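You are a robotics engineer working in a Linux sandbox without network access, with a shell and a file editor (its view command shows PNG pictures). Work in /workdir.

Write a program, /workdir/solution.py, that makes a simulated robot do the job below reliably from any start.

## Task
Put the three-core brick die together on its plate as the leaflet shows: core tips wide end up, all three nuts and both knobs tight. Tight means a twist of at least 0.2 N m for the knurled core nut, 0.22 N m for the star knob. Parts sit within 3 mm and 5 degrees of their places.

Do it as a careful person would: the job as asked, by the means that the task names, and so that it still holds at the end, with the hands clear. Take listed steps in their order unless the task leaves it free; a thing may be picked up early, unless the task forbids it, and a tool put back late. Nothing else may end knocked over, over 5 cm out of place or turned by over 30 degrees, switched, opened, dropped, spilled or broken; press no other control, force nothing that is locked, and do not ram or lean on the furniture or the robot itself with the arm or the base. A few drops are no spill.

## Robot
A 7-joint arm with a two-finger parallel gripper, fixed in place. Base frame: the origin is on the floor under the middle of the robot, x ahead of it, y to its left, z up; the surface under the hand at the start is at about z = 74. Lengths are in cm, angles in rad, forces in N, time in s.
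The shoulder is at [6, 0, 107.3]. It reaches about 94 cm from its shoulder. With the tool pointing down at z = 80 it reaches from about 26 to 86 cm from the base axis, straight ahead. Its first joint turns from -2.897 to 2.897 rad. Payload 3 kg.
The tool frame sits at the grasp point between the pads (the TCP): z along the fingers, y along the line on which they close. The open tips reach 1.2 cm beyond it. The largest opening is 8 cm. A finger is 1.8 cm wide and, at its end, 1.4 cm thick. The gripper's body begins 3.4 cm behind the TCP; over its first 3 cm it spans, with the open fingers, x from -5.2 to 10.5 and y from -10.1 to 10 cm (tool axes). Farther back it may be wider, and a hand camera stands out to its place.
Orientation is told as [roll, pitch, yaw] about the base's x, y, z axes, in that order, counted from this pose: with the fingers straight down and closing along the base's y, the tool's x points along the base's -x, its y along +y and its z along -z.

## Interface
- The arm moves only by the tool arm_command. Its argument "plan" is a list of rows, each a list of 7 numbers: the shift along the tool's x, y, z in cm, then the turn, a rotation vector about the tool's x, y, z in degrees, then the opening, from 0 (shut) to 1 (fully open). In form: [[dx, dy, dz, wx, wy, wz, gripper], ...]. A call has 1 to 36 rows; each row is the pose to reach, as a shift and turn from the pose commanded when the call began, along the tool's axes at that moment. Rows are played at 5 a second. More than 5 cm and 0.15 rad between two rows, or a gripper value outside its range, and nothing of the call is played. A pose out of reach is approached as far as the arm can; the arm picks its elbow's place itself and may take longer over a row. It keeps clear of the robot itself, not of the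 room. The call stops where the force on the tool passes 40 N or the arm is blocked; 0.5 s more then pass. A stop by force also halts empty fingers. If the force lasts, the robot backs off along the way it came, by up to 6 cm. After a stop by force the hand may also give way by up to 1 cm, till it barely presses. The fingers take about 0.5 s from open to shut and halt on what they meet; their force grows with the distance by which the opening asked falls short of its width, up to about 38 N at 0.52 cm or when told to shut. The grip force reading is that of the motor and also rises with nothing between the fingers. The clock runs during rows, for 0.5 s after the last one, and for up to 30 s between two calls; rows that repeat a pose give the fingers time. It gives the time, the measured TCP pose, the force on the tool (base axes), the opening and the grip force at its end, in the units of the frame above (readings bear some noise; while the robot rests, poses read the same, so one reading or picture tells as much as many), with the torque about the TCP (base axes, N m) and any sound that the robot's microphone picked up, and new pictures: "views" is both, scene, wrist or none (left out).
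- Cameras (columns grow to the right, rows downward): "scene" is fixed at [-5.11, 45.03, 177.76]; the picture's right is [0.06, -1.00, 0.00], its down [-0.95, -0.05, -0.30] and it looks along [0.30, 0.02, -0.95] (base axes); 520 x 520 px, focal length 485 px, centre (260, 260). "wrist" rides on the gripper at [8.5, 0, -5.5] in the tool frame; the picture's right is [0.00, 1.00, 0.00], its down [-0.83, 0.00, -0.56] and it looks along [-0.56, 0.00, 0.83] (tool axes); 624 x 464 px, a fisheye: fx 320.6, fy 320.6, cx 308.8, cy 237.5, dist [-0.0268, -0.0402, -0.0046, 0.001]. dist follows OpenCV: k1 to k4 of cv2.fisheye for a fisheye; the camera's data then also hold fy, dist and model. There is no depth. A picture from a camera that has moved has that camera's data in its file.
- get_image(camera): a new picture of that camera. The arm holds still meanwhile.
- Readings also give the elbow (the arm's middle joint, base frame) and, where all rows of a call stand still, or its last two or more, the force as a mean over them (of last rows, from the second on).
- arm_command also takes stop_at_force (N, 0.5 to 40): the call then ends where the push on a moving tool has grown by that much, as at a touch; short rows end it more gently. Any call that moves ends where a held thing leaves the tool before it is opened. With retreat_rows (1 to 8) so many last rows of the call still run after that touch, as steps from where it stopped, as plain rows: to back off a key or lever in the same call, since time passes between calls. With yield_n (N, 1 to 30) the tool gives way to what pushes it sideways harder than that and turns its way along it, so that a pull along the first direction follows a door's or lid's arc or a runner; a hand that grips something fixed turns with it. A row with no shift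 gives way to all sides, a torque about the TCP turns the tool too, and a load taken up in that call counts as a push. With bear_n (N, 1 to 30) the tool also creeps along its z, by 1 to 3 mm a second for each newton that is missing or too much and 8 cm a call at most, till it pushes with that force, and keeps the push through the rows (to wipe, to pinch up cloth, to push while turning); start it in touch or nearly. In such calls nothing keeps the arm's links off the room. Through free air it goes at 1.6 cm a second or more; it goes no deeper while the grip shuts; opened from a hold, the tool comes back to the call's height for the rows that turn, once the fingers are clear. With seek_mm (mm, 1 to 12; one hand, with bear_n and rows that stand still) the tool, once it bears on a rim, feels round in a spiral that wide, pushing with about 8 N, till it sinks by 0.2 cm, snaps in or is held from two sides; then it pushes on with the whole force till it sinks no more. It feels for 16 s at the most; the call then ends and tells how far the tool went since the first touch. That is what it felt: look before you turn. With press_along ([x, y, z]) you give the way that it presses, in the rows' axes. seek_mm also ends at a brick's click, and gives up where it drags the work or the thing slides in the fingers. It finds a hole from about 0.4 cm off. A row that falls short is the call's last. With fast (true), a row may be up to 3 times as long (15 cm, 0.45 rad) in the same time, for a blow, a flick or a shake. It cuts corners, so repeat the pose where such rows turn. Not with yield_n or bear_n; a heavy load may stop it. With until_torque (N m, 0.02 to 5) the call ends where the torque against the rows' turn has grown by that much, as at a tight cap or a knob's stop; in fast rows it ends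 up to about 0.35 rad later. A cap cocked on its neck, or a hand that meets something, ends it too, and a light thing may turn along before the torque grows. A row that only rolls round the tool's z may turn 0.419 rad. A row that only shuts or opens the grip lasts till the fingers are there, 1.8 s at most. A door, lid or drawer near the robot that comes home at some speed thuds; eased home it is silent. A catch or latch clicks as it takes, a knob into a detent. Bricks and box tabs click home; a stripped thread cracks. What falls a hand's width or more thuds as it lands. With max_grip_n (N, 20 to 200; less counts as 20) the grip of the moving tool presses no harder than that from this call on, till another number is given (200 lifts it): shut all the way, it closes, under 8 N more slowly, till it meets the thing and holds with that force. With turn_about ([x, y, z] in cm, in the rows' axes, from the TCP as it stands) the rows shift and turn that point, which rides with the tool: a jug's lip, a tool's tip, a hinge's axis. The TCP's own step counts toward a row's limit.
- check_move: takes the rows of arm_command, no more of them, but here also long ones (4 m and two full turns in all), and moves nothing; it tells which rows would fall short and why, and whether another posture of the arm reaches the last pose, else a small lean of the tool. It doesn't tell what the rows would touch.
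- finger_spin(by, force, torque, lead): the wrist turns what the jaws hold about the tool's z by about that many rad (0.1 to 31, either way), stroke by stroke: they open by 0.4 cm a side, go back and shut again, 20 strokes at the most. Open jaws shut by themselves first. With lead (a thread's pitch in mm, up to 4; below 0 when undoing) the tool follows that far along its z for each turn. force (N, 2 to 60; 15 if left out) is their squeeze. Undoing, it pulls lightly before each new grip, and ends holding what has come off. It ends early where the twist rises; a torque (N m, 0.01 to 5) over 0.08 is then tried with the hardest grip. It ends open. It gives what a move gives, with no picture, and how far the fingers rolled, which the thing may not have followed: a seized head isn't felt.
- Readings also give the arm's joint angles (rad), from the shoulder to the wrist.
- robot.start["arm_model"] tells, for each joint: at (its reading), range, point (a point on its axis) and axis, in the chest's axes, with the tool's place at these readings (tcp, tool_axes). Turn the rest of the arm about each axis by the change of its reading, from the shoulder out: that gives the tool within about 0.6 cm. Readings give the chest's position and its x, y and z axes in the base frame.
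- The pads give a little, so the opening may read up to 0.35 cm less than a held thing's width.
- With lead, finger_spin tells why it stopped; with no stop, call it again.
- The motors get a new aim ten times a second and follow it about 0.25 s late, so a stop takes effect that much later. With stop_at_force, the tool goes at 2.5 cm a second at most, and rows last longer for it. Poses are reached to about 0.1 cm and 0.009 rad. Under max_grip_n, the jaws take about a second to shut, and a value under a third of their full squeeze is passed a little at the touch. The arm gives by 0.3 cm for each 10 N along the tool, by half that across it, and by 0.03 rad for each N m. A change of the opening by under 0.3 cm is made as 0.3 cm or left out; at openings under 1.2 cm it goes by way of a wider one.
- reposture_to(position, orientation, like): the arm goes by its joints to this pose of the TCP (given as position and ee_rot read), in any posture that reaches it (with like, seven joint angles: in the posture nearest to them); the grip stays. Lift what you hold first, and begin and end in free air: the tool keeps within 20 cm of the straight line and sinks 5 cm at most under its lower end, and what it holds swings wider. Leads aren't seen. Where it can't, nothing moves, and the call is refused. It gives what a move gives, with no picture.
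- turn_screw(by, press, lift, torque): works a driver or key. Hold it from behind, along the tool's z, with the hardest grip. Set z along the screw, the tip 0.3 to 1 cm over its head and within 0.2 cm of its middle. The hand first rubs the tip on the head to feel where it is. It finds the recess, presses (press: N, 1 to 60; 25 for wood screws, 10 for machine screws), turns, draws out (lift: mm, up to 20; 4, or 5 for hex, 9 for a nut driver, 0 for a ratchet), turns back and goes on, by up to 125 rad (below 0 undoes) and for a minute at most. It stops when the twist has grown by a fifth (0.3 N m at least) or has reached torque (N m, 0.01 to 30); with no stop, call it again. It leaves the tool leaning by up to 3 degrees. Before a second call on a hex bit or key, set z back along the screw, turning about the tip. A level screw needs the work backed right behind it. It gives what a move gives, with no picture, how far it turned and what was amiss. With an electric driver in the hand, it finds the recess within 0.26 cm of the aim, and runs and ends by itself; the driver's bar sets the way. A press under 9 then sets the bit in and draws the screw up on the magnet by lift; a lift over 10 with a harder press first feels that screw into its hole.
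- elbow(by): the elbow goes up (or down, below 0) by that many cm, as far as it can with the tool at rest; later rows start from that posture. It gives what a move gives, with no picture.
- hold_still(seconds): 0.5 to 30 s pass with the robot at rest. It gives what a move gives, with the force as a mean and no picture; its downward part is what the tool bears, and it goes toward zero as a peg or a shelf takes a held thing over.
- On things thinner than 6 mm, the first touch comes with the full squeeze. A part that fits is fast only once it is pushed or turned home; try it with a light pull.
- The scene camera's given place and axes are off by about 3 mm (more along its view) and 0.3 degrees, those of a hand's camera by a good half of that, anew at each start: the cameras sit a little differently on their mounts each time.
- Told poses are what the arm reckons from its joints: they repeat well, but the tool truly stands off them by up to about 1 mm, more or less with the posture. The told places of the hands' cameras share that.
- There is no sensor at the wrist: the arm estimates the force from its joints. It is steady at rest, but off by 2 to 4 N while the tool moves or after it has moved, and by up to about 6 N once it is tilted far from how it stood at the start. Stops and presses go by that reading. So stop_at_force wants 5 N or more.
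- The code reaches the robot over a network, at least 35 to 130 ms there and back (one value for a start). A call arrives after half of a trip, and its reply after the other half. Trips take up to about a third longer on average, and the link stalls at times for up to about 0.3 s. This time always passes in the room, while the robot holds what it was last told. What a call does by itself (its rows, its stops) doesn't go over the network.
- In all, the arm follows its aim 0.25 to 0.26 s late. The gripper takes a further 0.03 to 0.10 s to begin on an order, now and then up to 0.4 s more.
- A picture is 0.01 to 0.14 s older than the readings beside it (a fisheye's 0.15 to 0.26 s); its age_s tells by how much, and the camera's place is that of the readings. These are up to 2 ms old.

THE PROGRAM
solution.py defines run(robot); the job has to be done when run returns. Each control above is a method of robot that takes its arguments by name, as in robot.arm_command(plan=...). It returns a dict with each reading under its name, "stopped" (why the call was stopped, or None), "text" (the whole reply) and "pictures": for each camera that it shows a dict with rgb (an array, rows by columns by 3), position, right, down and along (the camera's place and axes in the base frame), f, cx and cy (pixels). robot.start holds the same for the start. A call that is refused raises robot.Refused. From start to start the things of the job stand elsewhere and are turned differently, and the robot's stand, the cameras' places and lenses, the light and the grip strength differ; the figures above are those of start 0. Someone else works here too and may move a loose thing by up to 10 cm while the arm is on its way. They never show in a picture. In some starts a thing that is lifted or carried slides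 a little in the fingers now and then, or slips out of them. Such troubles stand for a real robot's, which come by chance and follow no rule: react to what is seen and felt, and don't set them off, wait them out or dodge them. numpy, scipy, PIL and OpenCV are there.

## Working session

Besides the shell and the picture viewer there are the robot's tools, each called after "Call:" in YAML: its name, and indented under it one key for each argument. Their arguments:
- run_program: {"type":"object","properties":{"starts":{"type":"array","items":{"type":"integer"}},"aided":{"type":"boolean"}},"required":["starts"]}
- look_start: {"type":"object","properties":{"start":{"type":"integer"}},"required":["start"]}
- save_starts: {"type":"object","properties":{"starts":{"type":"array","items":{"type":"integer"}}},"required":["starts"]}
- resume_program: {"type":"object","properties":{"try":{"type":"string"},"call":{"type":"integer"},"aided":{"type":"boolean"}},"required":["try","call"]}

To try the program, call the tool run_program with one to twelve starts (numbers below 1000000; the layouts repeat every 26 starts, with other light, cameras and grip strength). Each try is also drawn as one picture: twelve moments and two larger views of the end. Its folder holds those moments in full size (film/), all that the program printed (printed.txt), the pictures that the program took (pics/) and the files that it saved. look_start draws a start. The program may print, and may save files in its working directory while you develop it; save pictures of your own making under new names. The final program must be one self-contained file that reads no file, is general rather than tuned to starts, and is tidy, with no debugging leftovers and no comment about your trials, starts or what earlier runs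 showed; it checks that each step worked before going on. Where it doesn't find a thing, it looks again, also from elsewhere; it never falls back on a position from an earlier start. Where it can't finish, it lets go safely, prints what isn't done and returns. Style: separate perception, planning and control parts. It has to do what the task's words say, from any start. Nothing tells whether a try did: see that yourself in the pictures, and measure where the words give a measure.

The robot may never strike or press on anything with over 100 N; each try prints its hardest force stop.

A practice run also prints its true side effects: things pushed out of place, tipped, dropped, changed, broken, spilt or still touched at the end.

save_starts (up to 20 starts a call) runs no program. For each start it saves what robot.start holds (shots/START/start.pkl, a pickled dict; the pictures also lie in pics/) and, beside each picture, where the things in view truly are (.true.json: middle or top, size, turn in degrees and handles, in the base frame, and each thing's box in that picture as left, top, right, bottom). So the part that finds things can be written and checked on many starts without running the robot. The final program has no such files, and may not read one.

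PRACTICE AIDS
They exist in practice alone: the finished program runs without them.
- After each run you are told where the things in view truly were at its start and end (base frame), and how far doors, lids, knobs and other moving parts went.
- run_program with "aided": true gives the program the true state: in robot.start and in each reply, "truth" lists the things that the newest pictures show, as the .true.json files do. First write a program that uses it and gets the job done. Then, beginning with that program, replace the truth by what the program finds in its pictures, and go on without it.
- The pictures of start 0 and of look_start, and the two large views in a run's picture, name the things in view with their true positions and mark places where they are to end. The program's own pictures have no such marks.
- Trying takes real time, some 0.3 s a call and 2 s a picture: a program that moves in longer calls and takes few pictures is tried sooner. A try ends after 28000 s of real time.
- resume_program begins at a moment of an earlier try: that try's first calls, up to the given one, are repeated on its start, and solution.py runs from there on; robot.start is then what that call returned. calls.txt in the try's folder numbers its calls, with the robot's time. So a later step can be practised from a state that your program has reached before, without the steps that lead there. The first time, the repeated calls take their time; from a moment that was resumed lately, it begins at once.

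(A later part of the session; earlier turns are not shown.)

```bash
cd /workdir; cat src/50_arm*
```

```text
# =============================================================================
# Control: the arm
# =============================================================================

AIM_SLACK = np.array([0.06, 0.06, 0.06, 0.005, 0.005, 0.005])
ROWS_PER_CALL = 36
THREAD_PITCH_MM = 1.25
SEATED_TORQUE, FULL_TORQUE = 0.3, 0.45


class Setback(Exception):
    """A step went wrong in a way that a fresh look and another try may mend."""


class Slipped(Setback):
    """The part is no longer between the fingers."""


class Askew(Setback):
    """The part has to be put down and gripped afresh."""


class Stuck(Exception):
    """The job cannot go on."""


class Arm:
    """Moves the tool to poses in the base frame, and notices when a held part is lost."""

    def __init__(self, robot):
        self.robot = robot
        self.opening = FULL_OPENING
        self.held_width = None
        self.mount_error = np.zeros(6)
        self.read(robot.start)

    def read(self, reply, aim=None):
        """Takes in a reply; the commanded pose is taken to be aim, as far as the reading allows."""
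        rotation = Rotation.from_euler("xyz", reply["ee_rot"]).as_matrix()
        self.tool = pose(reply["position"], rotation @ TOOL_DOWN)
        self.width = reply["gripper_width"]
        self.last_joint = reply["joint angles"][-1]
        self.aim = self.tool
        if aim is not None and not reply["stopped"]:
            gap = to_twist(inverse(self.tool) @ aim)
            self.aim = self.tool @ from_twist(gap.clip(-AIM_SLACK, AIM_SLACK))
        self.reply = reply  #dev
        if reply["stopped"] and 'torque' not in reply["stopped"]: note('      stopped:', reply["stopped"][11:75], reply['position'], reply['ft_force'], self.width)  #dev
        if self.held_width and self.width < 0.5 * self.held_width:
            self.held_width = None
            raise Slipped("the part slipped out of the fingers")
        return reply

    @property
    def yaw(self):
        return hand_angles(self.tool)[0]

    @property
    def wrist_turn(self):
        return wrap(wrist_turn(self.tool) + self.last_joint) - self.last_joint

    def play(self, poses, **options):
        twists = [to_twist(inverse(self.aim) @ p) for p in poses]
        share = self.opening / FULL_OPENING
        plan = [[*t[:3].tolist(), *np.degrees(t[3:]).tolist(), float(share)] for t in twists]
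        try:
            return self.read(self.robot.arm_command(plan=plan, **options), poses[-1])
        except self.robot.Refused as refusal:
            raise Setback(f"a move was refused ({refusal})") from refusal

    def move(self, poses, step, **options):
        """Goes through the poses in straight lines; tells whether nothing stopped the arm."""
        rows, last = [], self.aim
        for goal in poses:
            twist = to_twist(inverse(last) @ goal)
            size = max(np.linalg.norm(twist[:3]) / step, np.linalg.norm(twist[3:]) / 0.145)
            count = max(1, math.ceil(size))
            rows += [not_too_near(last @ from_twist(twist * (k + 1) / count)) for k in range(count)]
            last = goal
        while rows:
            turns = [np.linalg.norm(to_twist(inverse(self.aim) @ row)[3:]) for row in rows[:ROWS_PER_CALL]]
            count = next((k for k, angle in enumerate(turns) if angle > 2.9), len(turns))
            if self.play(rows[:count], **options)["stopped"]:
                self.play([self.aim] * 2)
                return False
            if self.miss(rows[count - 1]) > 1.5:
                return False
            rows = rows[count:]
        return True

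    def miss(self, goal):
        """How far the tool is from a pose, a turn counting by its sweep at 10 cm."""
        gap = to_twist(inverse(self.tool) @ goal)
        return max(np.linalg.norm(gap[:3]), 10 * np.linalg.norm(gap[3:]))

    def rise(self, height):
        return self.move([raised(self.aim, min(height, 1.0)), raised(self.aim, height)], 2.0)

    def open(self, opening):
        self.held_width = None
        self.opening = min(opening, FULL_OPENING)
        self.play([self.aim] * 2)

    def shut(self):
        self.opening = 0.0
        self.play([self.aim] * 3)
        self.held_width = self.width

    def feel_in(self):
        """Presses the held part on and feels round until it sinks."""
        self.play([self.aim] * 3, bear_n=12, seek_mm=4)
        self.aim = self.tool

    def screw(self):
        """Screws on what is between the jaws for a while, and ends open; tells whether it has met its stop."""
        self.held_width = None
        reply = self.read(self.robot.finger_spin(by=31, force=40, torque=SEATED_TORQUE, lead=THREAD_PITCH_MM))
        self.opening = min(self.width, FULL_OPENING)
        note('      spin', reply['time'], reply['fingers rolled'], reply['strokes'], reply['position'], reply['ee_rot'], self.width, reply['stopped'])  #dev
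        return "rose to the torque" in (reply["stopped"] or "")

    def twist(self, torque):
        """One slow stroke with the hardest grip, and back with open jaws; tells whether it met the torque."""
        opening = self.opening
        self.shut()
        start = self.aim
        reply = self.play([start @ flat_pose(0, 0, 0, 0.05 * k) for k in range(1, 25)], until_torque=torque)
        note('      twist', torque, '%.2f' % wrap(hand_angles(start)[0] - self.yaw), reply['gripper_force'], bool(reply['stopped']))  #dev
        self.open(opening)
        self.move([start], 0.5)
        return "torque" in (reply["stopped"] or "")

    def look(self):
        reply = self.play([self.aim] * 2, views="wrist")
        view = View(reply["pictures"]["wrist"], self.width, self.mount_error)
        keep(view, self)  #dev
        return view
```

```bash
cd /workdir; cat src/60_job*
```

```text
# =============================================================================
# Control: the job
# =============================================================================

SURVEY_Z = 105.0
SURVEY_SPOTS = ((-26, -9), (26, -9), (0, -9), (30, 8), (-30, 8), (0, 8), (46, -6), (-46, -6))
SURVEY_YAWS = (0.0, 1.6, -1.2)
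HOME_GAP, THREAD_GAP = 0.16, 0.1
TRIES = 8


class Job:
    """Finds the parts and mounts them one by one, checking each before the next."""

    def __init__(self, robot):
        self.robot = robot
        self.arm = Arm(robot)
        self.bench = None
        self.held = None
        self.in_hand = None

    # Getting about and looking round

    def travel(self, goal):
        """Takes the hand, and what it holds, to a pose over whatever stands in the way."""
        arm, bench, goal = self.arm, self.bench, not_too_near(goal)
        body, step = hand_points(max(arm.opening, arm.width)), 3.0
        if self.held:
            body, step = np.vstack([body, apply(self.in_hand, part_points(self.held))]), 1.2
        if bench:
            relief = Relief(bench.models(), 1.5, TABLE_Z + bench.tallest_loose() - 0.6)
        else:
            relief = Relief([], 0, SURVEY_Z - 3)
        unhindered = arm.move(plan_route(arm.aim, arm.wrist_turn, goal, body, relief, step), 1.3 * step)
        if not unhindered or arm.miss(goal) > 0.3 and not (arm.move([goal], step) and arm.miss(goal) < 0.4):
            if bench:
                bench.failures.append(goal)
            raise Setback("the arm did not get to its goal")

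    def look_from(self, place, yaw, lean=0.0):
        """A view from near a place; from wherever the arm has got to, if it falls short."""
        try:
            self.travel(hand_pose(within_reach(place, 72), yaw, lean))
        except Slipped:
            raise
        except Setback as setback:
            print(setback)
        return self.arm.look()

    def find_plate(self, guesses):
        """Looks for the plate at each guess, and then to both sides of the last."""
        sides = [SHOULDER + 55 * heading(bearing(guesses[-1]) + side) for side in (0.5, -0.5, 1, -1)]
        for guess in guesses + sides:
            away = bearing(guess)
            view = self.look_from(np.r_[(guess - 6 * heading(away))[:2], SURVEY_Z], away, 0.25)
            for plate in detect(view, [PLATE], guess, 25):
                note('plate', plate.score, plate.place)  #dev
                behind = plate.pose[:3, 1] @ heading(bearing(plate.place)) > 0
                return Thing(PLATE, plate.footing @ flat_pose(0, 0, 0, 0 if behind else math.pi))
        raise Stuck("the plate was not found")

    def survey(self):
        """Finds the plate and the leaflet, calibrates the wrist camera, and finds the parts."""
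        scene = View(self.robot.start["pictures"]["scene"])
        middle = scene.on_level(scene.centre, TABLE_Z)
        plate = self.find_plate([thing.place for thing in detect(scene, [PLATE], middle, 35)] + [middle])
        away = yaw_of(plate.pose) + math.pi / 2
        view = self.look_from(apply(plate.pose, (0, 3, SURVEY_Z - TABLE_Z)), away, 0.2)
        leaflet = detect_leaflet(view, plate) or Thing(LEAFLET, plate.pose @ flat_pose(0, 18, 0))
        self.bench = Bench(plate, leaflet)
        yaws = away + np.array([-1.3, -0.4, 0.6, 1.6])
        views = [self.look_from(plate.place + 3 * heading(yaw) + (0, 0, 16), yaw) for yaw in yaws]
        self.arm.mount_error, plate.pose = calibrate_mount(views, PLATE.shape, plate.pose)
        note('leaflet', tw(inverse(plate.pose) @ leaflet.pose), 'mount', self.arm.mount_error, 'plate', repr(to_twist(plate.pose).round(4).tolist()).replace(',', ''))  #dev
        self.search(SURVEY_SPOTS, 0.0, lambda: all(self.bench.sure_of(k) >= self.bench.wanted(k) for k in PARTS))

    def search(self, spots, yaw, done):
        """Looks over the table from above one spot after another, until done."""
        bench = self.bench
        yaw += yaw_of(bench.plate.pose) + math.pi / 2
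        for spot in spots:
            if done():
                return
            above = apply(bench.plate.pose, (*spot, 26))
            bench.update(self.look_from(above, yaw, 0.2), above + 5 * heading(yaw), 27)
            note('  survey', spot, [len(bench.of_kind(k)) for k in PARTS])  #dev

    def search_for(self, kind, round_number):
        """Looks for a missing part, which may have fallen over, from the nearest spots first."""
        bench = self.bench
        here = apply(inverse(bench.plate.pose), self.arm.tool[:3, 3])
        if round_number:
            bench.fallen.add(kind)
        spots = [tuple(here[:2])] + sorted(SURVEY_SPOTS, key=lambda spot: distance(spot, here))
        self.search(spots, SURVEY_YAWS[round_number % len(SURVEY_YAWS)], lambda: bench.sure_of(kind))

    def fit_plate(self, view, seat):
        """The plate as this view shows it, most true to the seat; follows it if it has been moved."""
        bench = self.bench
        shape, frame = bench.assembly(), bench.plate.pose @ seat.pose
        freedom = np.array([0.15, 0.15, 0.08, 0.002, 0.002, 0.004])
        fit = fit_pose([view], shape, bench.plate.pose, freedom, (), (5, 3, 2, 2), frame)
        note('      plate %.2f' % fit.support, fit.count, tw(inverse(frame) @ fit.pose @ seat.pose))  #dev
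        if fit.support > 0.45:
            return fit.pose
        wide = fit_pose([view], shape, bench.plate.pose, freedom * (5, 5, 1, 1, 1, 8), (), (20, 12, 8, 5, 3, 2), frame)
        if wide.support > max(0.5, fit.support + 0.15):
            bench.plate = Thing(PLATE, wide.pose)
            return wide.pose
        if fit.support > 0.3:
            return fit.pose
        bench.plate = self.find_plate([bench.plate.place])
        raise Setback("the plate is not where it was")

    # Taking a part and putting it down

    def choose(self, kind):
        """The best grip or push for a part of this kind; looks for one if none is known."""
        bench = self.bench
        for round_number in range(len(SURVEY_YAWS) + 1):
            self.search_for(kind, round_number)
            plan = plan_handling(bench, bench.candidates(), self.arm.yaw)
            if plan and bench.failures_like(plan.tool) <= round_number:
                return plan
            for thing in bench.of_kind(kind):
                thing.score = min(thing.score, SURE_SCORE)
        raise Stuck(f"no {kind.name} was found that can be gripped")

    def approach(self, kind):
        """Goes to look at a loose part from close by; gives the grip or push for it, and the view."""
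        arm, bench, confirmed = self.arm, self.bench, None
        for _ in range(TRIES):
            plan = self.choose(kind)
            note('  ', type(plan).__name__, plan.thing.place, 'rest', kind.rests.index(plan.thing.rest), 'r %.0f' % distance(plan.thing.place, SHOULDER), 'turn %.2f' % wrist_turn(plan.tool), hand_angles(plan.tool)[1:], 'open', plan.opening, 'regrips', getattr(plan, 'regrips', 0), 'cost %.1f' % getattr(plan, 'cost', 0))  #dev
            seen_before = plan.thing is confirmed
            arm.opening = plan.opening
            self.travel(raised(plan.tool, LOOK_HEIGHT))
            view = arm.look()
            bench.update(view, plan.thing.place, 13)
            confirmed = bench.nearest(kind, plan.thing.place, 1.5)
            note('      seen', confirmed and (round(float(confirmed.score), 2), kind.rests.index(confirmed.rest), confirmed.place - plan.thing.place))  #dev
            if confirmed is None or confirmed.score < DOUBTFUL_SCORE and not seen_before:
                bench.failures.append(plan.tool)
                continue
            plan = plan_handling(bench, [confirmed], arm.yaw)
            if plan and arm.miss(raised(plan.tool, LOOK_HEIGHT)) < 5:
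                return plan, view
            if plan and seen_before:
                self.travel(raised(plan.tool, LOOK_HEIGHT))
                return plan, view
        raise Setback(f"the {kind.name} was not where it had been seen")

    def lower_fingers(self, plan):
        arm = self.arm
        arm.opening = plan.opening
        arm.move([raised(plan.tool, 5)] * 2, 1.5)
        if not arm.move([plan.tool], 0.5, stop_at_force=12) or arm.miss(plan.tool) > 0.5:
            raise Setback(f"the fingers did not get down to the {plan.thing.kind.name}")

    def push(self, push):
        arm = self.arm
        self.lower_fingers(push)
        arm.move([push.end], 0.3, stop_at_force=20)
        push.thing.pose = shifted(push.outcome, (arm.tool - push.end)[:3, 3] * (1, 1, 0))
        arm.move([shifted(arm.aim, -0.4 * heading(azimuth((push.end - push.tool)[:3, 3])))], 0.5)
        arm.rise(LOOK_HEIGHT)

    def take(self, grip, view):
        arm, bench, thing = self.arm, self.bench, grip.thing
        kind = thing.kind
        self.lower_fingers(grip)
        bench.loose.remove(thing)
        close, others = arm.look(), bench.models()
        freedom = np.array([0.3, 0.3, 0.1, 0, 0, 0.03 * bool(thing.rest.period)])
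        fit = fit_pose([view, close], kind.shape, thing.pose, freedom, others, (4, 3, 2, 2), thing.footing)
        still = fit_pose([close], kind.shape, fit.pose, freedom / 10, others, (2,), thing.footing)
        note('      at part %.2f %.2f' % (fit.support, still.support), tw(inverse(thing.pose) @ fit.pose))  #dev
        if still.support < 0.3:
            raise Setback(f"the {kind.name} is not between the fingers")
        arm.shut()
        note('      width', arm.width, grip.width)  #dev
        narrowest = min(grip.width, *kind.size) if grip.regrips else grip.width
        if not narrowest - 0.45 < arm.width < grip.width + 0.3:
            arm.open(grip.opening)
            raise Setback(f"the fingers did not shut on the {kind.name}")
        self.held, self.in_hand = kind, settle_in_jaws(kind, inverse(close.tool) @ fit.pose)

    def let_go(self):
        self.held = None
        self.arm.open(self.arm.width + 1.4)

    def look_at_held(self):
        """Finds how the part sits in the jaws; gives the view, and whether the part was made out."""
        view = self.arm.look()
        fit = fit_in_hand(view, self.held, self.in_hand)
        self.in_hand = inverse(view.tool) @ fit.pose
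        view.hand.append((self.held.shape, fit.pose))
        return view, fit.support > 0.3

    def put_aside(self):
        """Sets the held part down on a free place within easy reach, as upright as the hand can."""
        arm, bench, kind, hover = self.arm, self.bench, self.held, None
        for _ in range(4):
            plan = plan_putting_down(bench, kind, self.in_hand, arm.tool)
            if plan is None:
                raise Stuck(f"there is no free place for the {kind.name}")
            put, thing = plan
            note('   aside', thing.place, 'rest', kind.rests.index(thing.rest), 'turn %.2f' % wrist_turn(put), hand_angles(put)[1:], plan_landing(kind, self.in_hand))  #dev
            arrived, hover = hover is not None and arm.miss(raised(put, 3)) < 3, raised(put, 3)
            if arrived:
                break
            self.travel(hover)
            bench.update(self.look_at_held()[0], thing.place, 12)
        arm.move([raised(put, 1.5)] * 2, 0.5)
        arm.move([raised(put, -0.1)], 0.3, stop_at_force=10)
        note('      put %.2f' % (arm.tool - put)[2, 3])  #dev
        self.let_go()
        bench.loose.append(thing)
        if thing.rest is not kind.upright:
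            bench.fallen.add(kind)
        arm.rise(LOOK_HEIGHT)

    def fetch(self, kind):
        """Gets a part of this kind into a grip for mounting, by way of better places if need be."""
        for _ in range(TRIES):
            plan, view = self.approach(kind)
            self.bench.failures.append(plan.tool)
            if isinstance(plan, Push):
                self.push(plan)
                continue
            self.take(plan, view)
            self.bench.failures.pop()
            dev_hook(self, plan)  #dev
            if not plan.regrips:
                return
            self.put_aside()
        raise Setback(f"the {kind.name} could not be gripped upright")

    # Mounting

    def offset(self, home):
        """Where the held part is, counted from the pose home."""
        return (inverse(home) @ self.arm.tool @ self.in_hand)[:3, 3]

    def aim_at(self, seat):
        """Looks at the held part and the plate; gives the plate's pose and the part's on its seat."""
        view, made_out = self.look_at_held()
        pitch = math.acos(min(1.0, -self.in_hand[2, 2]))
        if not made_out or pitch > (0.05 if seat.thread else 0.1):
            raise Askew(f"the {seat.kind.name} sits askew in the fingers")
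        plate = self.fit_plate(view, seat)
        return plate, turned_like(plate @ seat.pose, seat.kind, view.tool @ self.in_hand)

    def press_home(self, seat, plate, home):
        """Lowers the held part over its guides, feeling for them where it is held up."""
        arm, poses = self.arm, way_in(seat, plate, home, self.in_hand)
        arm.move([poses[0]] * 2, 0.5)
        arm.move(poses[1:], 0.3, stop_at_force=14)
        gaps = [math.inf, self.offset(home)[2] - seat.thread]
        note('      down %.2f' % gaps[-1], arm.reply['ft_force'], self.offset(home))  #dev
        while (THREAD_GAP if seat.thread else HOME_GAP) < gaps[-1] < gaps[-2] - 0.1:
            arm.feel_in()
            gaps.append(self.offset(home)[2] - seat.thread)
            note('      felt %.2f' % gaps[-1], arm.reply['ft_force'], self.offset(home))  #dev
        return gaps[-1] <= HOME_GAP

    def insert(self, seat):
        """Brings the held part down on its seat, or on to its thread; gives the seat's pose."""
        arm, bench = self.arm, self.bench
        for tries_left in (3, 2, 1, 0):
            offset = self.offset(bench.plate.pose @ seat.pose)
            if math.hypot(*offset[:2]) < 0.8 and offset[2] < seat.guide + 0.3:
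                _, home = self.aim_at(seat)
                if self.offset(home)[2] - seat.thread <= HOME_GAP and math.hypot(*self.offset(home)[:2]) < 0.3:
                    return home
                arm.move([raised(arm.aim, seat.guide + HEADROOM - offset[2])], 0.5)
            if tries_left:
                home = bench.plate.pose @ plan_mounting(bench, seat, self.in_hand, arm.yaw)
                self.travel(raised(way_in(seat, bench.plate.pose, home, self.in_hand)[0], HEADROOM - 0.4))
                plate, home = self.aim_at(seat)
                if self.press_home(seat, plate, home):
                    return home
        raise Askew(f"the {seat.kind.name} did not go on to its seat")

    def tighten(self, kind, home):
        """Screws the part home, until it has twice been felt to take a torque or the pads only slip on it."""
        arm = self.arm
        for _ in range(5):
            stopped = arm.screw()
            if arm.width < 0.8 * kind.size[0]:
                raise Slipped("the part is no longer between the fingers")
            self.held = None
            grip = hand_pose(apply(home, (0, 0, kind.grip_z + 0.3)), bearing(home[:3, 3]))
            arm.move([grip] * 2, 0.5, stop_at_force=12)
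            if (stopped or arm.twist(SEATED_TORQUE)) and (arm.twist(FULL_TORQUE) or arm.twist(SEATED_TORQUE)):
                arm.twist(FULL_TORQUE)
                return
        print(f"A {kind.name} was turned with the hardest grip, but its torque could not be felt.")

    def find_on_seat(self, seat):
        """The part that is on a seat or its guides, and whether it is down; looks from two sides."""
        arm, bench, kind = self.arm, self.bench, seat.kind
        above = apply(bench.plate.pose @ seat.pose, (0, 0, kind.grip_z + LOOK_HEIGHT))
        yaw, caught = yaw_of(bench.plate.pose) + math.pi / 2, None
        for swing in (None, 0.7, -0.7):
            if swing or distance(arm.tool[:3, 3], above) > 4:
                self.travel(hand_pose(above, yaw + (swing or 0)))
            view = arm.look()
            plate = self.fit_plate(view, seat)
            fit = fit_on_seat(view, kind, plate @ seat.pose, seat.guide, [(bench.assembly(), plate)])
            off = to_twist(inverse(plate @ seat.pose) @ fit.pose)
            note('      sits %.2f' % fit.support, fit.count, tw(from_twist(off)))  #dev
            if fit.support > 0.5 and np.abs(off[:3]).max() < 0.2:
                return Thing(kind, fit.pose, 1.0), True
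            if fit.support > 0.6:
                caught = Thing(kind, fit.pose, 1.0)
        return caught, False

    def look_for_lost(self, seat):
        """Looks for a part that has left the fingers: on the table around, on its seat, and on the die."""
        arm, bench, place = self.arm, self.bench, self.arm.tool[:3, 3]
        note('   slipped at', arm.reply['time'], place, 'plate frame', apply(inverse(bench.plate.pose), place))  #dev
        carried, self.held, part = arm.tool @ self.in_hand, None, None
        bench.fallen.add(seat.kind)
        arm.rise(max(2.0, TABLE_Z + 16 - place[2]))
        arm.open(FULL_OPENING)
        yaw = bearing(place)
        view = self.look_from(np.r_[(place + 3 * heading(yaw))[:2], TABLE_Z + 18], yaw)
        bench.update(view, place, 20)
        if distance(place, apply(bench.plate.pose, seat.pose[:3, 3])) < 5:
            part, _ = self.find_on_seat(seat)
        if part is None and bench.over_plate(place, 2):
            below = flat_pose(*carried[:2, 3], TABLE_Z, yaw_of(carried))
            part = fit_on_die(view, seat.kind, below, bench.fixtures())
        if part and not bench.is_mounted(part):
            bench.lodge(part)

    def try_to_mount(self, seat, setback):
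        """One try at a step, after mending what the last setback left behind."""
        arm, bench, kind = self.arm, self.bench, seat.kind
        if isinstance(setback, Slipped):
            self.look_for_lost(seat)
        elif isinstance(setback, Askew):
            self.put_aside()
        elif setback and not self.held:
            arm.rise(LOOK_HEIGHT)
            bench.update(arm.look(), arm.tool[:3, 3], 13)
        if not self.held:
            self.fetch(kind)
        home = self.insert(seat)
        if seat.thread:
            self.tighten(kind, home)
        else:
            self.let_go()
        arm.rise(LOOK_HEIGHT)
        part, down = self.find_on_seat(seat)
        if part is None:
            raise Slipped("the part is not on its seat")
        if not down:
            bench.lodge(part)
            raise Setback(f"the {kind.name} is not down on its seat")

    def mount(self, seat):
        last_setback = None
        for _ in range(TRIES):
            try:
                self.try_to_mount(seat, last_setback)
                return self.bench.fill(seat)
            except Setback as setback:
                print(f"Trying again at the {seat.kind.name}: {setback}.")
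                note('SETBACK', setback)  #dev
                last_setback = setback
        raise Stuck(f"the {seat.kind.name} could not be mounted")

    def work(self):
        self.survey()
        dev_skip(self)  #dev
        for seat in list(self.bench.open_seats):
            note(seat.kind.name, seat.pose[:2, 3], 't', self.arm.reply['time'])  #dev
            self.mount(seat)

    def withdraw(self):
        """Sets down whatever is still in the hand, and takes the hand clear."""
        if self.held and self.arm.held_width:
            with suppress(Setback, Stuck):
                self.put_aside()
        with suppress(Setback):
            self.arm.rise(8)


def run(robot):
    job = Job(robot)
    try:
        job.work()
        print("The die is assembled.")
    except (Stuck, Setback, robot.Refused) as trouble:
        seats = job.bench.open_seats if job.bench else leaflet_steps()
        print(f"Stopped: {trouble}. Not mounted: {', '.join(seat.kind.name for seat in seats)}.")
    job.withdraw()
```

```bash
cd /workdir; cat src/45_plan*; cat src/40_bench*
```

```text
# =============================================================================
# Planning: reach, clearance, grips and routes
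# =============================================================================

SHOULDER = np.array([6.0, 0.0, 107.3])
SHORTEST_SPAN, LONGEST_SPAN = 21.9, 71.9
WRIST_LENGTH, WRIST_OFFSET = 20.7, 8.8
FOOT_RADIUS, NEAREST_REACH = 16.5, 31.0
HAND_ENDS = np.array([(10.6, 0, -4.7), (10.6, 0, -9), (0, 10.1, -3.4), (0, -10.1, -3.4)])
WRIST_RANGE = (-1.75, 3.3)
FULL_OPENING = 8.0
HEADROOM = 1.2
LOOK_HEIGHT = 7.0
ROW_TURN = 0.13
PUSH_GAP = 0.5


def bearing(place):
    return azimuth(place - SHOULDER)


def wrist_turn(tool):
    """The hand's yaw counted from the arm's own direction."""
    middle = sum(WRIST_RANGE) / 2
    return middle + wrap(hand_angles(tool)[0] - bearing(tool[:3, 3]) - middle)


def arm_span(tool):
    """The distance from the shoulder to the wrist."""
    axis = tool[:3, 2]
    inward = SHOULDER - (tool[:3, 3] - WRIST_LENGTH * axis)
    return np.linalg.norm(inward - WRIST_OFFSET * unit(inward - (inward @ axis) * axis))


def too_near(tool):
    """Whether the elbow cannot fold far enough for this pose, or the hand would meet the arm's foot."""
    nearest = min(distance(end, SHOULDER) for end in apply(tool, HAND_ENDS))
    return arm_span(tool) < SHORTEST_SPAN or nearest < FOOT_RADIUS


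def not_too_near(tool):
    while too_near(tool):
        tool = shifted(tool, 0.2 * heading(bearing(tool[:3, 3])))
    return tool


def not_too_far(tool):
    while arm_span(tool) > LONGEST_SPAN - 1:
        tool = shifted(tool, -0.2 * heading(bearing(tool[:3, 3])))
    return tool


def spare_reach(tool):
    """By how much the arm could still stretch at this pose; negative where it is out of reach."""
    place, axis = tool[:3, 3], tool[:3, 2]
    radius, outward = distance(place, SHOULDER), axis @ heading(bearing(place))
    if not WRIST_RANGE[0] < wrist_turn(tool) < WRIST_RANGE[1] or outward > radius / 110:
        return -1.0
    return -1.0 if too_near(raised(tool, 1.5)) else LONGEST_SPAN - arm_span(tool)


def within_reach(place, farthest):
    """The nearest place that is neither too close to the arm's foot nor beyond farthest."""
    radius = np.clip(distance(place, SHOULDER), NEAREST_REACH, farthest)
    return np.r_[(SHOULDER + radius * heading(bearing(place)))[:2], place[2]]


class Relief:
    """The height of whatever stands on the table, each thing grown sideways by a margin."""
    CELL, HALF = 0.2, 110.0

    def __init__(self, models, margin, floor=TABLE_Z):
        side = int(2 * self.HALF / self.CELL)
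        self.heights = np.full((side, side), floor, np.float32)
        hulls = [apply(place, hull) for shape, place in models for hull in shape.hulls]
        for hull in sorted(hulls, key=lambda hull: hull[:, 2].max()):
            cv2.fillConvexPoly(self.heights, cv2.convexHull(self.cells(hull)), max(floor, hull[:, 2].max()))
        disc = cv2.getStructuringElement(cv2.MORPH_ELLIPSE, (2 * round(margin / self.CELL) + 1,) * 2)
        self.heights = cv2.dilate(self.heights, disc)

    def cells(self, points):
        cells = np.round((points[:, :2] + self.HALF) / self.CELL)
        return cells.clip(0, len(self.heights) - 1).astype(np.int32)

    def clearance(self, points):
        columns, rows = self.cells(points).T
        return float((points[:, 2] - self.heights[rows, columns]).min())


HAND_BODY = np.vstack([block_surface(low, high, step) for low, high, step in (
    ((-1.9, -10.1, -5.4), (1.9, 10.1, -3.4), 0.7), ((-3.0, -10.4, -11), (3.0, 10.4, -5.4), 1.5),
    ((-5.3, -1.9, -9), (0, 1.9, -4.5), 0.7), ((0, -2, -9), (7.5, 2, -5.3), 0.7),
    ((7.5, -2, -9), (10.6, 2, -4.7), 0.7), ((-6, -6, -26), (6, 6, -11), 3.0))])


@lru_cache(maxsize=32)
def hand_points(opening):
    return np.vstack([HAND_BODY] + [block_surface(*block, 0.5) for block in finger_blocks(opening)])


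LEANS = np.arange(-80, 126) / 100
UPS_IN_TOOL = np.c_[np.sin(LEANS), 0 * LEANS, -np.cos(LEANS)]
HAND_DEPTHS = -(hand_points(0) @ UPS_IN_TOOL.T).min(axis=0)


@dataclass
class Landing:
    """How to put a held part down: the hand's lean and height, and the regrips to get it upright."""
    lean: float
    height: float
    regrips: int
    cost: float


@dataclass
class Grip:
    """A way to take a part, which then has to be put down and taken again regrips times."""
    thing: Thing
    tool: np.ndarray
    opening: float
    width: float
    regrips: int
    cost: float


@dataclass
class Push:
    """A way to bring a part to the pose outcome with the finger tips, which go from tool to end."""
    thing: Thing
    tool: np.ndarray
    opening: float
    end: np.ndarray
    outcome: np.ndarray


def settle_in_jaws(kind, in_hand):
    """How a part lies once the jaws have shut on it: square to the pads and midway between them."""
    across = np.abs(in_hand[1, :3]).argmax()
    if across < 2 and (kind.round or kind is BRIDGE):
        axis, keep = in_hand[:3, 2], (1, 0, 1)
    else:
        axis, keep = in_hand[:3, across], (0, 1, 0)
    normal = np.cross(axis, unit(axis * keep))
    settled = pose(rotation=turn(unit(normal) * math.asin(np.linalg.norm(normal)))) @ in_hand
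    return shifted(settled, -apply(settled, kind.middle) * (0, 1, 0))


def plan_landing(kind, in_hand):
    """The lean of the hand that leaves a held part on the table as near to upright as may be."""
    depths = -(apply(in_hand, kind.corners) @ UPS_IN_TOOL.T).min(axis=0)
    drops = (HAND_DEPTHS + 0.15 - depths).clip(0)
    tilts = kind.angles_to_rests(UPS_IN_TOOL @ in_hand[:3, :3])
    unsafe = (tilts > [rest.settle for rest in kind.rests]) | (drops > 0.35)[:, None]
    regrips = [rest.regrips for rest in kind.rests] + 4 * unsafe
    costs = 8 * tilts + (np.abs(LEANS) + 5 * drops)[:, None]
    i, j = np.unravel_index((costs + 20 * regrips).argmin(), costs.shape)
    return Landing(LEANS[i], depths[i] + drops[i], regrips[i, j], costs[i, j])


def jaw_lines(thing):
    """How the jaws can span a part: their direction, its width there, and the heights in it to grip at."""
    kind, rest, axes = thing.kind, thing.rest, thing.pose[:3, :3].T
    heights = (kind.grip_z,) if rest is kind.upright else kind.turn_z
    if kind is BRIDGE:
        return [(axes[0], ROD_WIDTH, heights)]
    if kind.round and not rest.lying:
        return [(heading(bearing(thing.place) + k * math.pi / 12), kind.size[0], heights) for k in range(12)]
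    sideways = unit(np.cross(axes[2], (0, 0, 1))) if kind.round else axes[1]
    lines = [(sideways, kind.size[1], heights), (axes[2], kind.size[2], (kind.middle[2],))]
    return [line for line in lines if abs(line[0][2]) < (0.3 if kind.round else 0.72)]


def grip_poses(thing):
    """Tool poses that would grip the part: with its width, their awkwardness, and if it can be mounted so."""
    kind, upright, level = thing.kind, thing.rest is thing.kind.upright, thing.pose[2, 2] > 0.999
    leans = (0, 0.15, -0.15, 0.3, -0.3, 0.45, 0.6) if upright else np.arange(-5, 13) / 10
    slides = (0,) if kind.round or kind is BRIDGE else (0, 2.5, -2.5, 4.5, -4.5)
    rolls = (0, 0.2, -0.2, 0.35, -0.35, 0.45, -0.45) if upright and kind in (SHORT_LINER, LONG_LINER) else (0,)
    for across, width, heights in jaw_lines(thing):
        for side, z, lean, roll, slide in product((-1, 1), heights, leans, rolls, slides):
            yaw = azimuth(across) + side * math.pi / 2
            tool = hand_pose(apply(thing.pose, (slide, 0, z)), yaw, lean, roll)
            direct = level and not lean and not roll and abs(slide) <= (0 if kind is CLAMP else 2.5)
            yield tool, width, 3 * abs(lean) + 8 * abs(roll) + 0.5 * abs(slide), direct


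def window_poses(thing, plate_yaw):
    """Like grip_poses, but askew and off-centre: just good enough to lift a small part out of the plate."""
    corners = apply(thing.pose, thing.kind.corners)
    for skew in (0, 0.15, -0.15, 0.3, -0.3):
        along, across = heading(plate_yaw + skew), heading(plate_yaw + skew + math.pi / 2)
        spread = (corners - thing.place) @ along
        middle = thing.place + along * (spread.min() + spread.max()) / 2 + (0, 0, 0.2 * (not thing.rest.lying))
        for side, lean, roll, aside, rise in product((-1, 1), np.arange(-4, 6) / 10, (0, 0.2, -0.2),
                                                     (0, 0.35, -0.35, 0.7, -0.7), (0.4, 0.7, 1.0)):
            tool = hand_pose(middle + aside * across + (0, 0, rise), azimuth(side * across), lean, roll)
            yield tool, np.ptp(spread), 3 * abs(lean) + 8 * abs(roll) + 4 * abs(aside) + 4 * rise, False


def shallow_poses(thing):
    """Like grip_poses, but with the finger tips only and at every slant: for a part that is hemmed in."""
    slides = (0,) if thing.kind.round else (0, 1.2, -1.2, 2.5, -2.5, 4, -4)
    for across, width, _ in jaw_lines(thing):
        for side, depth, lean, roll, slide in product((-1, 1), (0.3, -0.3), np.arange(-3, 4) * 0.15,
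                                                      np.arange(-4, 5) / 10, slides):
            place = thing.place + slide * thing.pose[:3, 0] + (0, 0, thing.rest.size[2] / 2 - depth)
            tool = hand_pose(place, azimuth(across) + side * math.pi / 2, lean, roll)
            yield tool, width, 3 * abs(lean) + 8 * abs(roll) + 0.7 * abs(slide) - 2 * depth, False


def plan_grips(bench, thing, hand_yaw, without=None, last_resort=False):
    """The grips on a part that the arm can reach and that touch nothing else, best first."""
    kind, others = thing.kind, bench.models(without=without or thing)
    snug, roomy = (Relief(others, margin, floor=0) for margin in (0.25, 0.9))
    itself = Relief([thing.model], 0.25, floor=0)
    highest_lift = 0.45 if thing.rest is kind.upright else 0.9
    poses = list(grip_poses(thing))
    if kind.round and overlap(thing, bench.plate):
        poses += window_poses(thing, yaw_of(bench.plate.pose))
    if last_resort and kind not in (BRIDGE, CLAMP):
        poses += shallow_poses(thing)
    grips = []
    for tool, width, cost, direct in poses:
        lowest = apply(tool, hand_points(width + 2.2))[:, 2].min() - 0.2 * abs(tool[2, 0])
        lift = max(0.0, TABLE_Z + 0.2 - lowest)
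        tool = raised(tool, lift)
        spare = spare_reach(tool)
        if spare < 0.3 or lift > highest_lift or itself.clearance(apply(tool, HAND_BODY)) < 0.3:
            continue
        gap = next((gap for gap in (2.2, 1.0) if snug.clearance(apply(tool, hand_points(width + gap))) > 0.15), 0)
        if not gap:
            continue
        landing = None if direct else plan_landing(kind, settle_in_jaws(kind, inverse(tool) @ thing.pose))
        regrips = 0 if direct else 1 + landing.regrips
        sight = np.linspace(thing.place, apply(raised(tool, LOOK_HEIGHT), CAMERA_MOUNT[:3, 3]), 40)
        cost += 0 if direct else 6 * regrips - 3 + landing.cost + lift + 8 * (regrips > thing.rest.regrips)
        cost += 1.0 * (roomy.clearance(apply(tool, hand_points(width + gap))) < 0.6) + 0.5 * (gap < 2)
        cost += 1.5 * (snug.clearance(sight) < 0) + max(0, 1.5 - spare) + 3 * bench.failures_like(tool)
        cost += 0.15 * abs(wrist_turn(tool)) + 0.4 * abs(wrap(hand_angles(tool)[0] - hand_yaw))
        if regrips <= thing.rest.regrips + 1:
            grips.append(Grip(thing, tool, width + gap, width, regrips, cost))
    return sorted(grips, key=lambda grip: grip.cost)


def best_grip(bench, thing, hand_yaw):
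    grips = plan_grips(bench, thing, hand_yaw)
    if not grips or bench.failures_like(grips[0].tool):
        grips = plan_grips(bench, thing, hand_yaw, last_resort=True)
    return grips[0] if grips else None


def is_handy(bench, thing, without=None, spare_regrips=0):
    """Whether a part can be gripped where it lies, with no regrip just to get it somewhere else."""
    return any(grip.regrips <= thing.rest.regrips + spare_regrips for grip in plan_grips(bench, thing, 0, without))


def push_starts(thing, way, heights):
    """Tool poses a little behind a part, with their openings, from which to push it along way."""
    kind, size = thing.kind, thing.rest.size
    broadside = not kind.round and abs(way @ thing.footing[:3, 1]) > 0.5
    opening = 6.0 if broadside else 0.4 * size[0] * kind.round
    swings = np.radians((0, 180) if opening else (0, 180, 90, -90, 60, -60, 120, -120))
    for swing, height, lean in product(swings, heights, (0, 0.2, -0.2, 0.35)):
        ahead, aside = abs(math.cos(swing)), abs(math.sin(swing))
        behind = (size[1] if broadside else max(size[:2])) / 2 + PUSH_GAP + 0.9 * ahead + 1.45 * aside
        place = thing.footing[:3, 3] - behind * way + (0, 0, height + 0.8 * abs(lean))
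        if lean * ahead < 0.25:
            yield hand_pose(place, azimuth(way) + swing, lean), opening


def find_push(bench, relief, thing, stroke, heights, outcome):
    """A push by this stroke that the arm can make without touching anything else, or None."""
    shifts = np.linspace(0, 1, 2 + int(2 * np.linalg.norm(stroke)))[:, None] * stroke
    for start, opening in push_starts(thing, heading(azimuth(stroke)), heights):
        hand = apply(start, hand_points(opening))
        if all(relief.clearance(hand + shift) > 0.3 and spare_reach(shifted(start, shift)) > 0.3
               for shift in shifts) and not bench.failures_like(start):
            return Push(thing, start, opening, shifted(start, stroke), outcome)
    return None


def plan_sliding(bench, thing, spare_regrips):
    """The shortest push that brings a cramped part to where it is handy."""
    kind, part = thing.kind, apply(thing.pose, part_points(thing.kind))
    for_hand, for_part = (Relief(bench.models(without=thing), margin, floor=0) for margin in (0.25, 0))
    sides = 12 if kind.round else 4
    for length, side in product((3, 6, 10, 14), range(sides)):
        way = heading(yaw_of(thing.footing) + 2 * math.pi * side / sides)
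        pushed = Thing(kind, shifted(thing.pose, length * way))
        free = all(for_part.clearance(part + step * way) > -0.1 for step in range(1, length + 1))
        heights = (1.4, 3.2) if thing.rest.size[2] > 2.5 and side % 2 == 0 else (1.4,)
        if free and bench.on_open_table(pushed):
            push = find_push(bench, for_hand, thing, (length + PUSH_GAP) * way, heights, pushed.pose)
            if push and is_handy(bench, pushed, thing, spare_regrips):
                return push
    return None


def plan_toppling(bench, thing):
    """A rising push on the top of a bar that stands on edge, which lays it flat; to a free side if it can."""
    kind, relief = thing.kind, Relief(bench.models(without=thing), 0.25, floor=0)
    ways = [side * thing.footing[:3, 1] for side in (-1, 1)]
    flat = [shifted(thing.footing, sum(kind.size[1:]) / 2 * way) for way in ways]
    pushes = [find_push(bench, relief, thing, 2 * way + (0, 0, 1), (kind.size[1] + 0.4,), outcome)
              for way, outcome in zip(ways, flat)]
    return max(filter(None, pushes), key=lambda push: relief.clearance(apply(push.outcome, part_points(kind))),
               default=None)


def is_urgent(bench, thing):
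    """Whether a part is on the die, or beside it where others of its kind would shut it in."""
    return thing.score > 0.65 and bench.over_plate(thing.place, (2, 10, 0) if thing.kind is SHORT_LINER else 0)


def plan_handling(bench, things, hand_yaw):
    """The best grip on any of these parts, or a push where that serves better; None if there is neither."""
    on_edge = [thing for thing in things if thing.kind is CLAMP and thing.rest.lying]
    for push in filter(None, (plan_toppling(bench, thing) for thing in on_edge)):
        return push

    def cost(grip):
        thing = grip.thing
        doubt = 8 * max(0, 0.7 - thing.score) + 8 * (thing.score < DOUBTFUL_SCORE)
        return grip.cost + doubt - 20 * is_urgent(bench, thing) + 0.02 * distance(thing.place, SHOULDER)

    grip = min(filter(None, (best_grip(bench, thing, hand_yaw) for thing in things)), key=cost, default=None)
    if grip is None or grip.regrips and grip.thing.kind is CLAMP:
        for spare_regrips in (0,) if grip else (0, 1):
            pushes = list(filter(None, (plan_sliding(bench, thing, spare_regrips) for thing in things)))
            if pushes:
                return min(pushes, key=lambda push: distance(push.tool[:3, 3], push.end[:3, 3]))
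    return grip


def free_places(bench, kind, in_hand, tool):
    """Tool poses that leave a held part on a free place, nearest first, each with the part as it will lie."""
    landing = plan_landing(kind, in_hand)
    relief = Relief(bench.models(), 1.4)
    hand, part = hand_points(kind.size[1] + 2), apply(in_hand, part_points(kind))
    turns = [wrist_turn(tool) if abs(landing.lean) < 0.3 else 0, 1.5, 0, -1.2, 2.8]
    steps = np.arange(-80, 81, 2.0)
    for step in sorted(product(steps, steps), key=lambda step: math.hypot(*step)):
        place = np.r_[tool[:2, 3] + step, TABLE_Z + landing.height]
        if not NEAREST_REACH + 1 < distance(place, SHOULDER) < 77:
            continue
        for turn_of_wrist in turns:
            put = hand_pose(place, bearing(place) + turn_of_wrist, landing.lean)
            if relief.clearance(apply(put, part)) < -0.05 or relief.clearance(apply(put, hand)) < 0:
                continue
            tilted = Thing(kind, put @ in_hand)
            thing = Thing(kind, tilted.footing @ tilted.rest.pose, 1.0)
            if spare_reach(put) > 1.5 and not bench.failures_like(put) and bench.on_open_table(thing):
                yield put, thing


def plan_putting_down(bench, kind, in_hand, tool):
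    """The nearest free place where a held part will be handy, or else the nearest of all."""
    places = list(islice(free_places(bench, kind, in_hand, tool), 400))
    return next((place for place in places if is_handy(bench, place[1])), places[0] if places else None)


def plan_mounting(bench, seat, in_hand, hand_yaw):
    """The seat's pose on the plate, turned so that the hand holds the part there with ease."""
    spins = np.arange(24) * math.pi / 12 if seat.kind.round else (0, math.pi)
    away = yaw_of(bench.plate.pose) + math.pi / 2

    def cost(place):
        tool = bench.plate.pose @ place @ inverse(in_hand)
        yaw = hand_angles(tool)[0]
        return 10 * (spare_reach(tool) < 0) + abs(wrap(yaw - away)) + 0.3 * abs(wrap(yaw - hand_yaw))

    return min((seat.pose @ flat_pose(0, 0, 0, spin) for spin in spins), key=cost)


def turned_like(home, kind, held):
    """A part's pose on its seat, turned as near to the held part's as its symmetry allows."""
    yaw = yaw_of(inverse(home) @ held)
    return home @ flat_pose(0, 0, 0, yaw if kind.round else yaw - wrap(yaw, math.pi))


def way_in(seat, plate, home, in_hand):
    """Tool poses from above a seat's guides down to a little past where the part stops."""
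    offsets = [np.add(seat.dodge, (0, 0, seat.guide + 0.4)), (0, 0, seat.thread - (0.25 if seat.thread else 0.1))]
    if any(seat.dodge):
        offsets[1:1] = [np.add(seat.dodge, (0, 0, POST_HEIGHT - 0.3)), (0, 0, DOWEL_HEIGHT + 0.3)]
    return [shifted(home, plate[:3, :3] @ offset) @ inverse(in_hand) for offset in offsets]


def plan_route(start, start_turn, goal, body, relief, step):
    """Tool poses that go up, across as low as the relief allows for the body's points, and down."""
    first, last = hand_angles(start), hand_angles(goal)
    first[0] = bearing(start[:3, 3]) + start_turn
    last[0] = bearing(goal[:3, 3]) + wrist_turn(goal)
    span, swing = np.linalg.norm(goal[:3, 3] - start[:3, 3]), np.linalg.norm(last - first)
    count = math.ceil(1.4 * max(span / step, swing / ROW_TURN, 0.5))
    shares = (1 - np.cos(np.linspace(0, math.pi, count + 1))) / 2
    poses = []
    for share in shares:
        place, angles = start[:3, 3] + share * (goal[:3, 3] - start[:3, 3]), first + share * (last - first)
        between = not_too_far(hand_pose(within_reach(place, math.inf), *angles))
        poses.append(between if 0 < share < 1 else hand_pose(place, *angles))
    level = np.array([p[2, 3] for p in poses])
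    needed = level + [HEADROOM - relief.clearance(apply(p, body)) for p in poses]
    needed = (needed - (span + 10 * swing) * np.abs(shares[:, None] - shares)).max(axis=1)
    needed = np.minimum(np.maximum.accumulate(needed), np.maximum.accumulate(needed[::-1])[::-1])
    poses = [raised(p, lift) for p, lift in zip(poses, (needed - level).clip(0))]
    return [poses[0], *poses, poses[-1], goal]


# =============================================================================
# Planning: the leaflet's steps and what stands on the bench
# =============================================================================

NUT_THREAD, KNOB_THREAD = 0.76, 0.8


@dataclass(eq=False)
class Seat:
    """A part's place on the plate.

    On its way down the part passes guides that reach guide above the seat, and keeps
    aside by dodge until it is past the post. It comes to a stop thread above the
    seat, and is screwed home from there.
    """
    kind: Kind
    pose: np.ndarray
    guide: float
    thread: float = 0.0
    dodge: tuple = (0.0, 0.0, 0.0)


def leaflet_steps():
    z = PLATE_HEIGHT - NOTCH_DEPTH
    rod_top, stud_top = z + ROD_TOP, PLATE_HEIGHT + STUD_HEIGHT
    seats = [Seat(BRIDGE, flat_pose(0, 0, z), NOTCH_DEPTH)]
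    z += BRIDGE.size[2]
    for kind, thread in ((SLEEVE, 0), (TIP, 0), (NUT, NUT_THREAD)):
        seats += [Seat(kind, flat_pose(x, 0, z), rod_top - z, thread) for x in (-CORE_PITCH, 0, CORE_PITCH)]
        z += kind.size[2]
    z, sides = PLATE_HEIGHT, (-1, 1)
    seats += [Seat(SHORT_LINER, flat_pose(s * LINER_X, t * WALL_Y, z), STUD_HEIGHT, dodge=(0.2 * s, 0, 0))
              for t in sides for s in sides]
    seats += [Seat(LONG_LINER, flat_pose(s * WALL_X, 0, z, math.pi / 2), CORNER_PIN_HEIGHT) for s in sides]
    z += LONG_LINER.size[2]
    seats += [Seat(CLAMP, flat_pose(0, t * WALL_Y, z), stud_top - z) for t in sides]
    z += CLAMP.size[2]
    seats += [Seat(KNOB, flat_pose(0, t * WALL_Y, z), stud_top - z, KNOB_THREAD) for t in sides]
    return seats


class Bench:
    """The plate with the seats that are filled, the leaflet, and the loose parts last seen.

    Parts of the kinds in fallen may lie in any of their rests; failures holds the
    tool poses that did not work out in the present step.
    """

    def __init__(self, plate, leaflet):
        self.plate, self.leaflet = plate, leaflet
        self.open_seats, self.filled_seats = leaflet_steps(), []
        self.loose, self.fallen, self.failures = [], set(), []
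        self.table = apply(plate.pose, PLATE.corners)[:, :2]

    def fill(self, seat):
        self.open_seats.remove(seat)
        self.filled_seats.append(seat)
        self.failures = []

    def lodge(self, part):
        """Takes note of a loose part on the die, in place of whatever else was made of it."""
        part.lodged = True
        self.loose = [part] + [thing for thing in self.loose
                               if thing.kind is not part.kind or distance(thing.place, part.place) > 2]

    def assembly(self):
        """The plate and all that is mounted on it, as one shape."""
        shape = Shape()
        shape.add_shape(PLATE.shape, np.eye(4))
        for seat in self.filled_seats:
            shape.add_shape(seat.kind.shape, seat.pose)
        return shape

    def fixtures(self):
        return [(self.assembly(), self.plate.pose), self.leaflet.model]

    def models(self, without=None):
        return self.fixtures() + [thing.model for thing in self.loose if thing is not without]

    def wanted(self, kind):
        return sum(seat.kind is kind for seat in self.open_seats)

    def of_kind(self, kind):
        return [thing for thing in self.loose if thing.kind is kind]

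    def candidates(self):
        """The loose parts for the next seat; one that is on its guides already rules out all others."""
        seat = self.open_seats[0]
        things, place = self.of_kind(seat.kind), apply(self.plate.pose, seat.pose[:3, 3])
        return [thing for thing in things if distance(thing.place, place) < 0.6] or things

    def sure_of(self, kind):
        return sum(thing.score > SURE_SCORE for thing in self.of_kind(kind))

    def nearest(self, kind, place, within):
        near = [thing for thing in self.of_kind(kind) if distance(thing.place, place) < within]
        return min(near, key=lambda thing: distance(thing.place, place), default=None)

    def tallest_loose(self):
        """The height that a part may have which has been moved without being seen."""
        return max([seat.kind.size[2] for seat in self.open_seats], default=0)

    def failures_like(self, tool):
        return sum(np.abs(tool - failure)[:2].max() < 0.4 for failure in self.failures)

    def is_mounted(self, thing):
        return any(np.linalg.norm(thing.place - apply(self.plate.pose @ seat.pose, seat.kind.middle)) < 0.8
                   for seat in self.filled_seats if seat.kind is thing.kind)

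    def over_plate(self, place, margin=0.0):
        return (np.abs(apply(inverse(self.plate.pose), place)) < np.divide(PLATE.size, 2) + margin)[:2].all()

    def on_open_table(self, thing):
        """Whether a thing is outside the plate and well inside the table's edge."""
        ends = apply(thing.footing, [(side * thing.rest.size[0] / 2, 0, 0) for side in (-1, 1)])
        inside = min(cv2.pointPolygonTest(self.table, (float(x), float(y)), True) for x, y, _ in ends)
        return inside > (6 if thing.kind.round else 2) and not overlap(thing, self.plate)

    def update(self, view, centre, radius):
        """Replaces what was known about the parts around centre by what the view shows."""
        fixtures = self.fixtures() + [thing.model for thing in self.loose if thing.lodged]
        found = detect(view, list(filter(self.wanted, PARTS)), centre, radius, fixtures, self.loose, self.fallen)
        unseen = [old for old in self.loose if old.lodged or distance(old.place, centre) > radius - 1
                  or share_seen(view, old, self.models(without=old)) < 0.5]
        found = [new for new in found if new.score > 0.65 and share_seen(view, new, fixtures) > 0.5
                 or not any(overlap(new, old) for old in unseen)]
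        self.loose = found + [old for old in unseen if not any(overlap(new, old) for new in found)]
        self.table = cv2.convexHull(np.array([*self.table, *table_outline(view)], np.float32))[:, 0]
```

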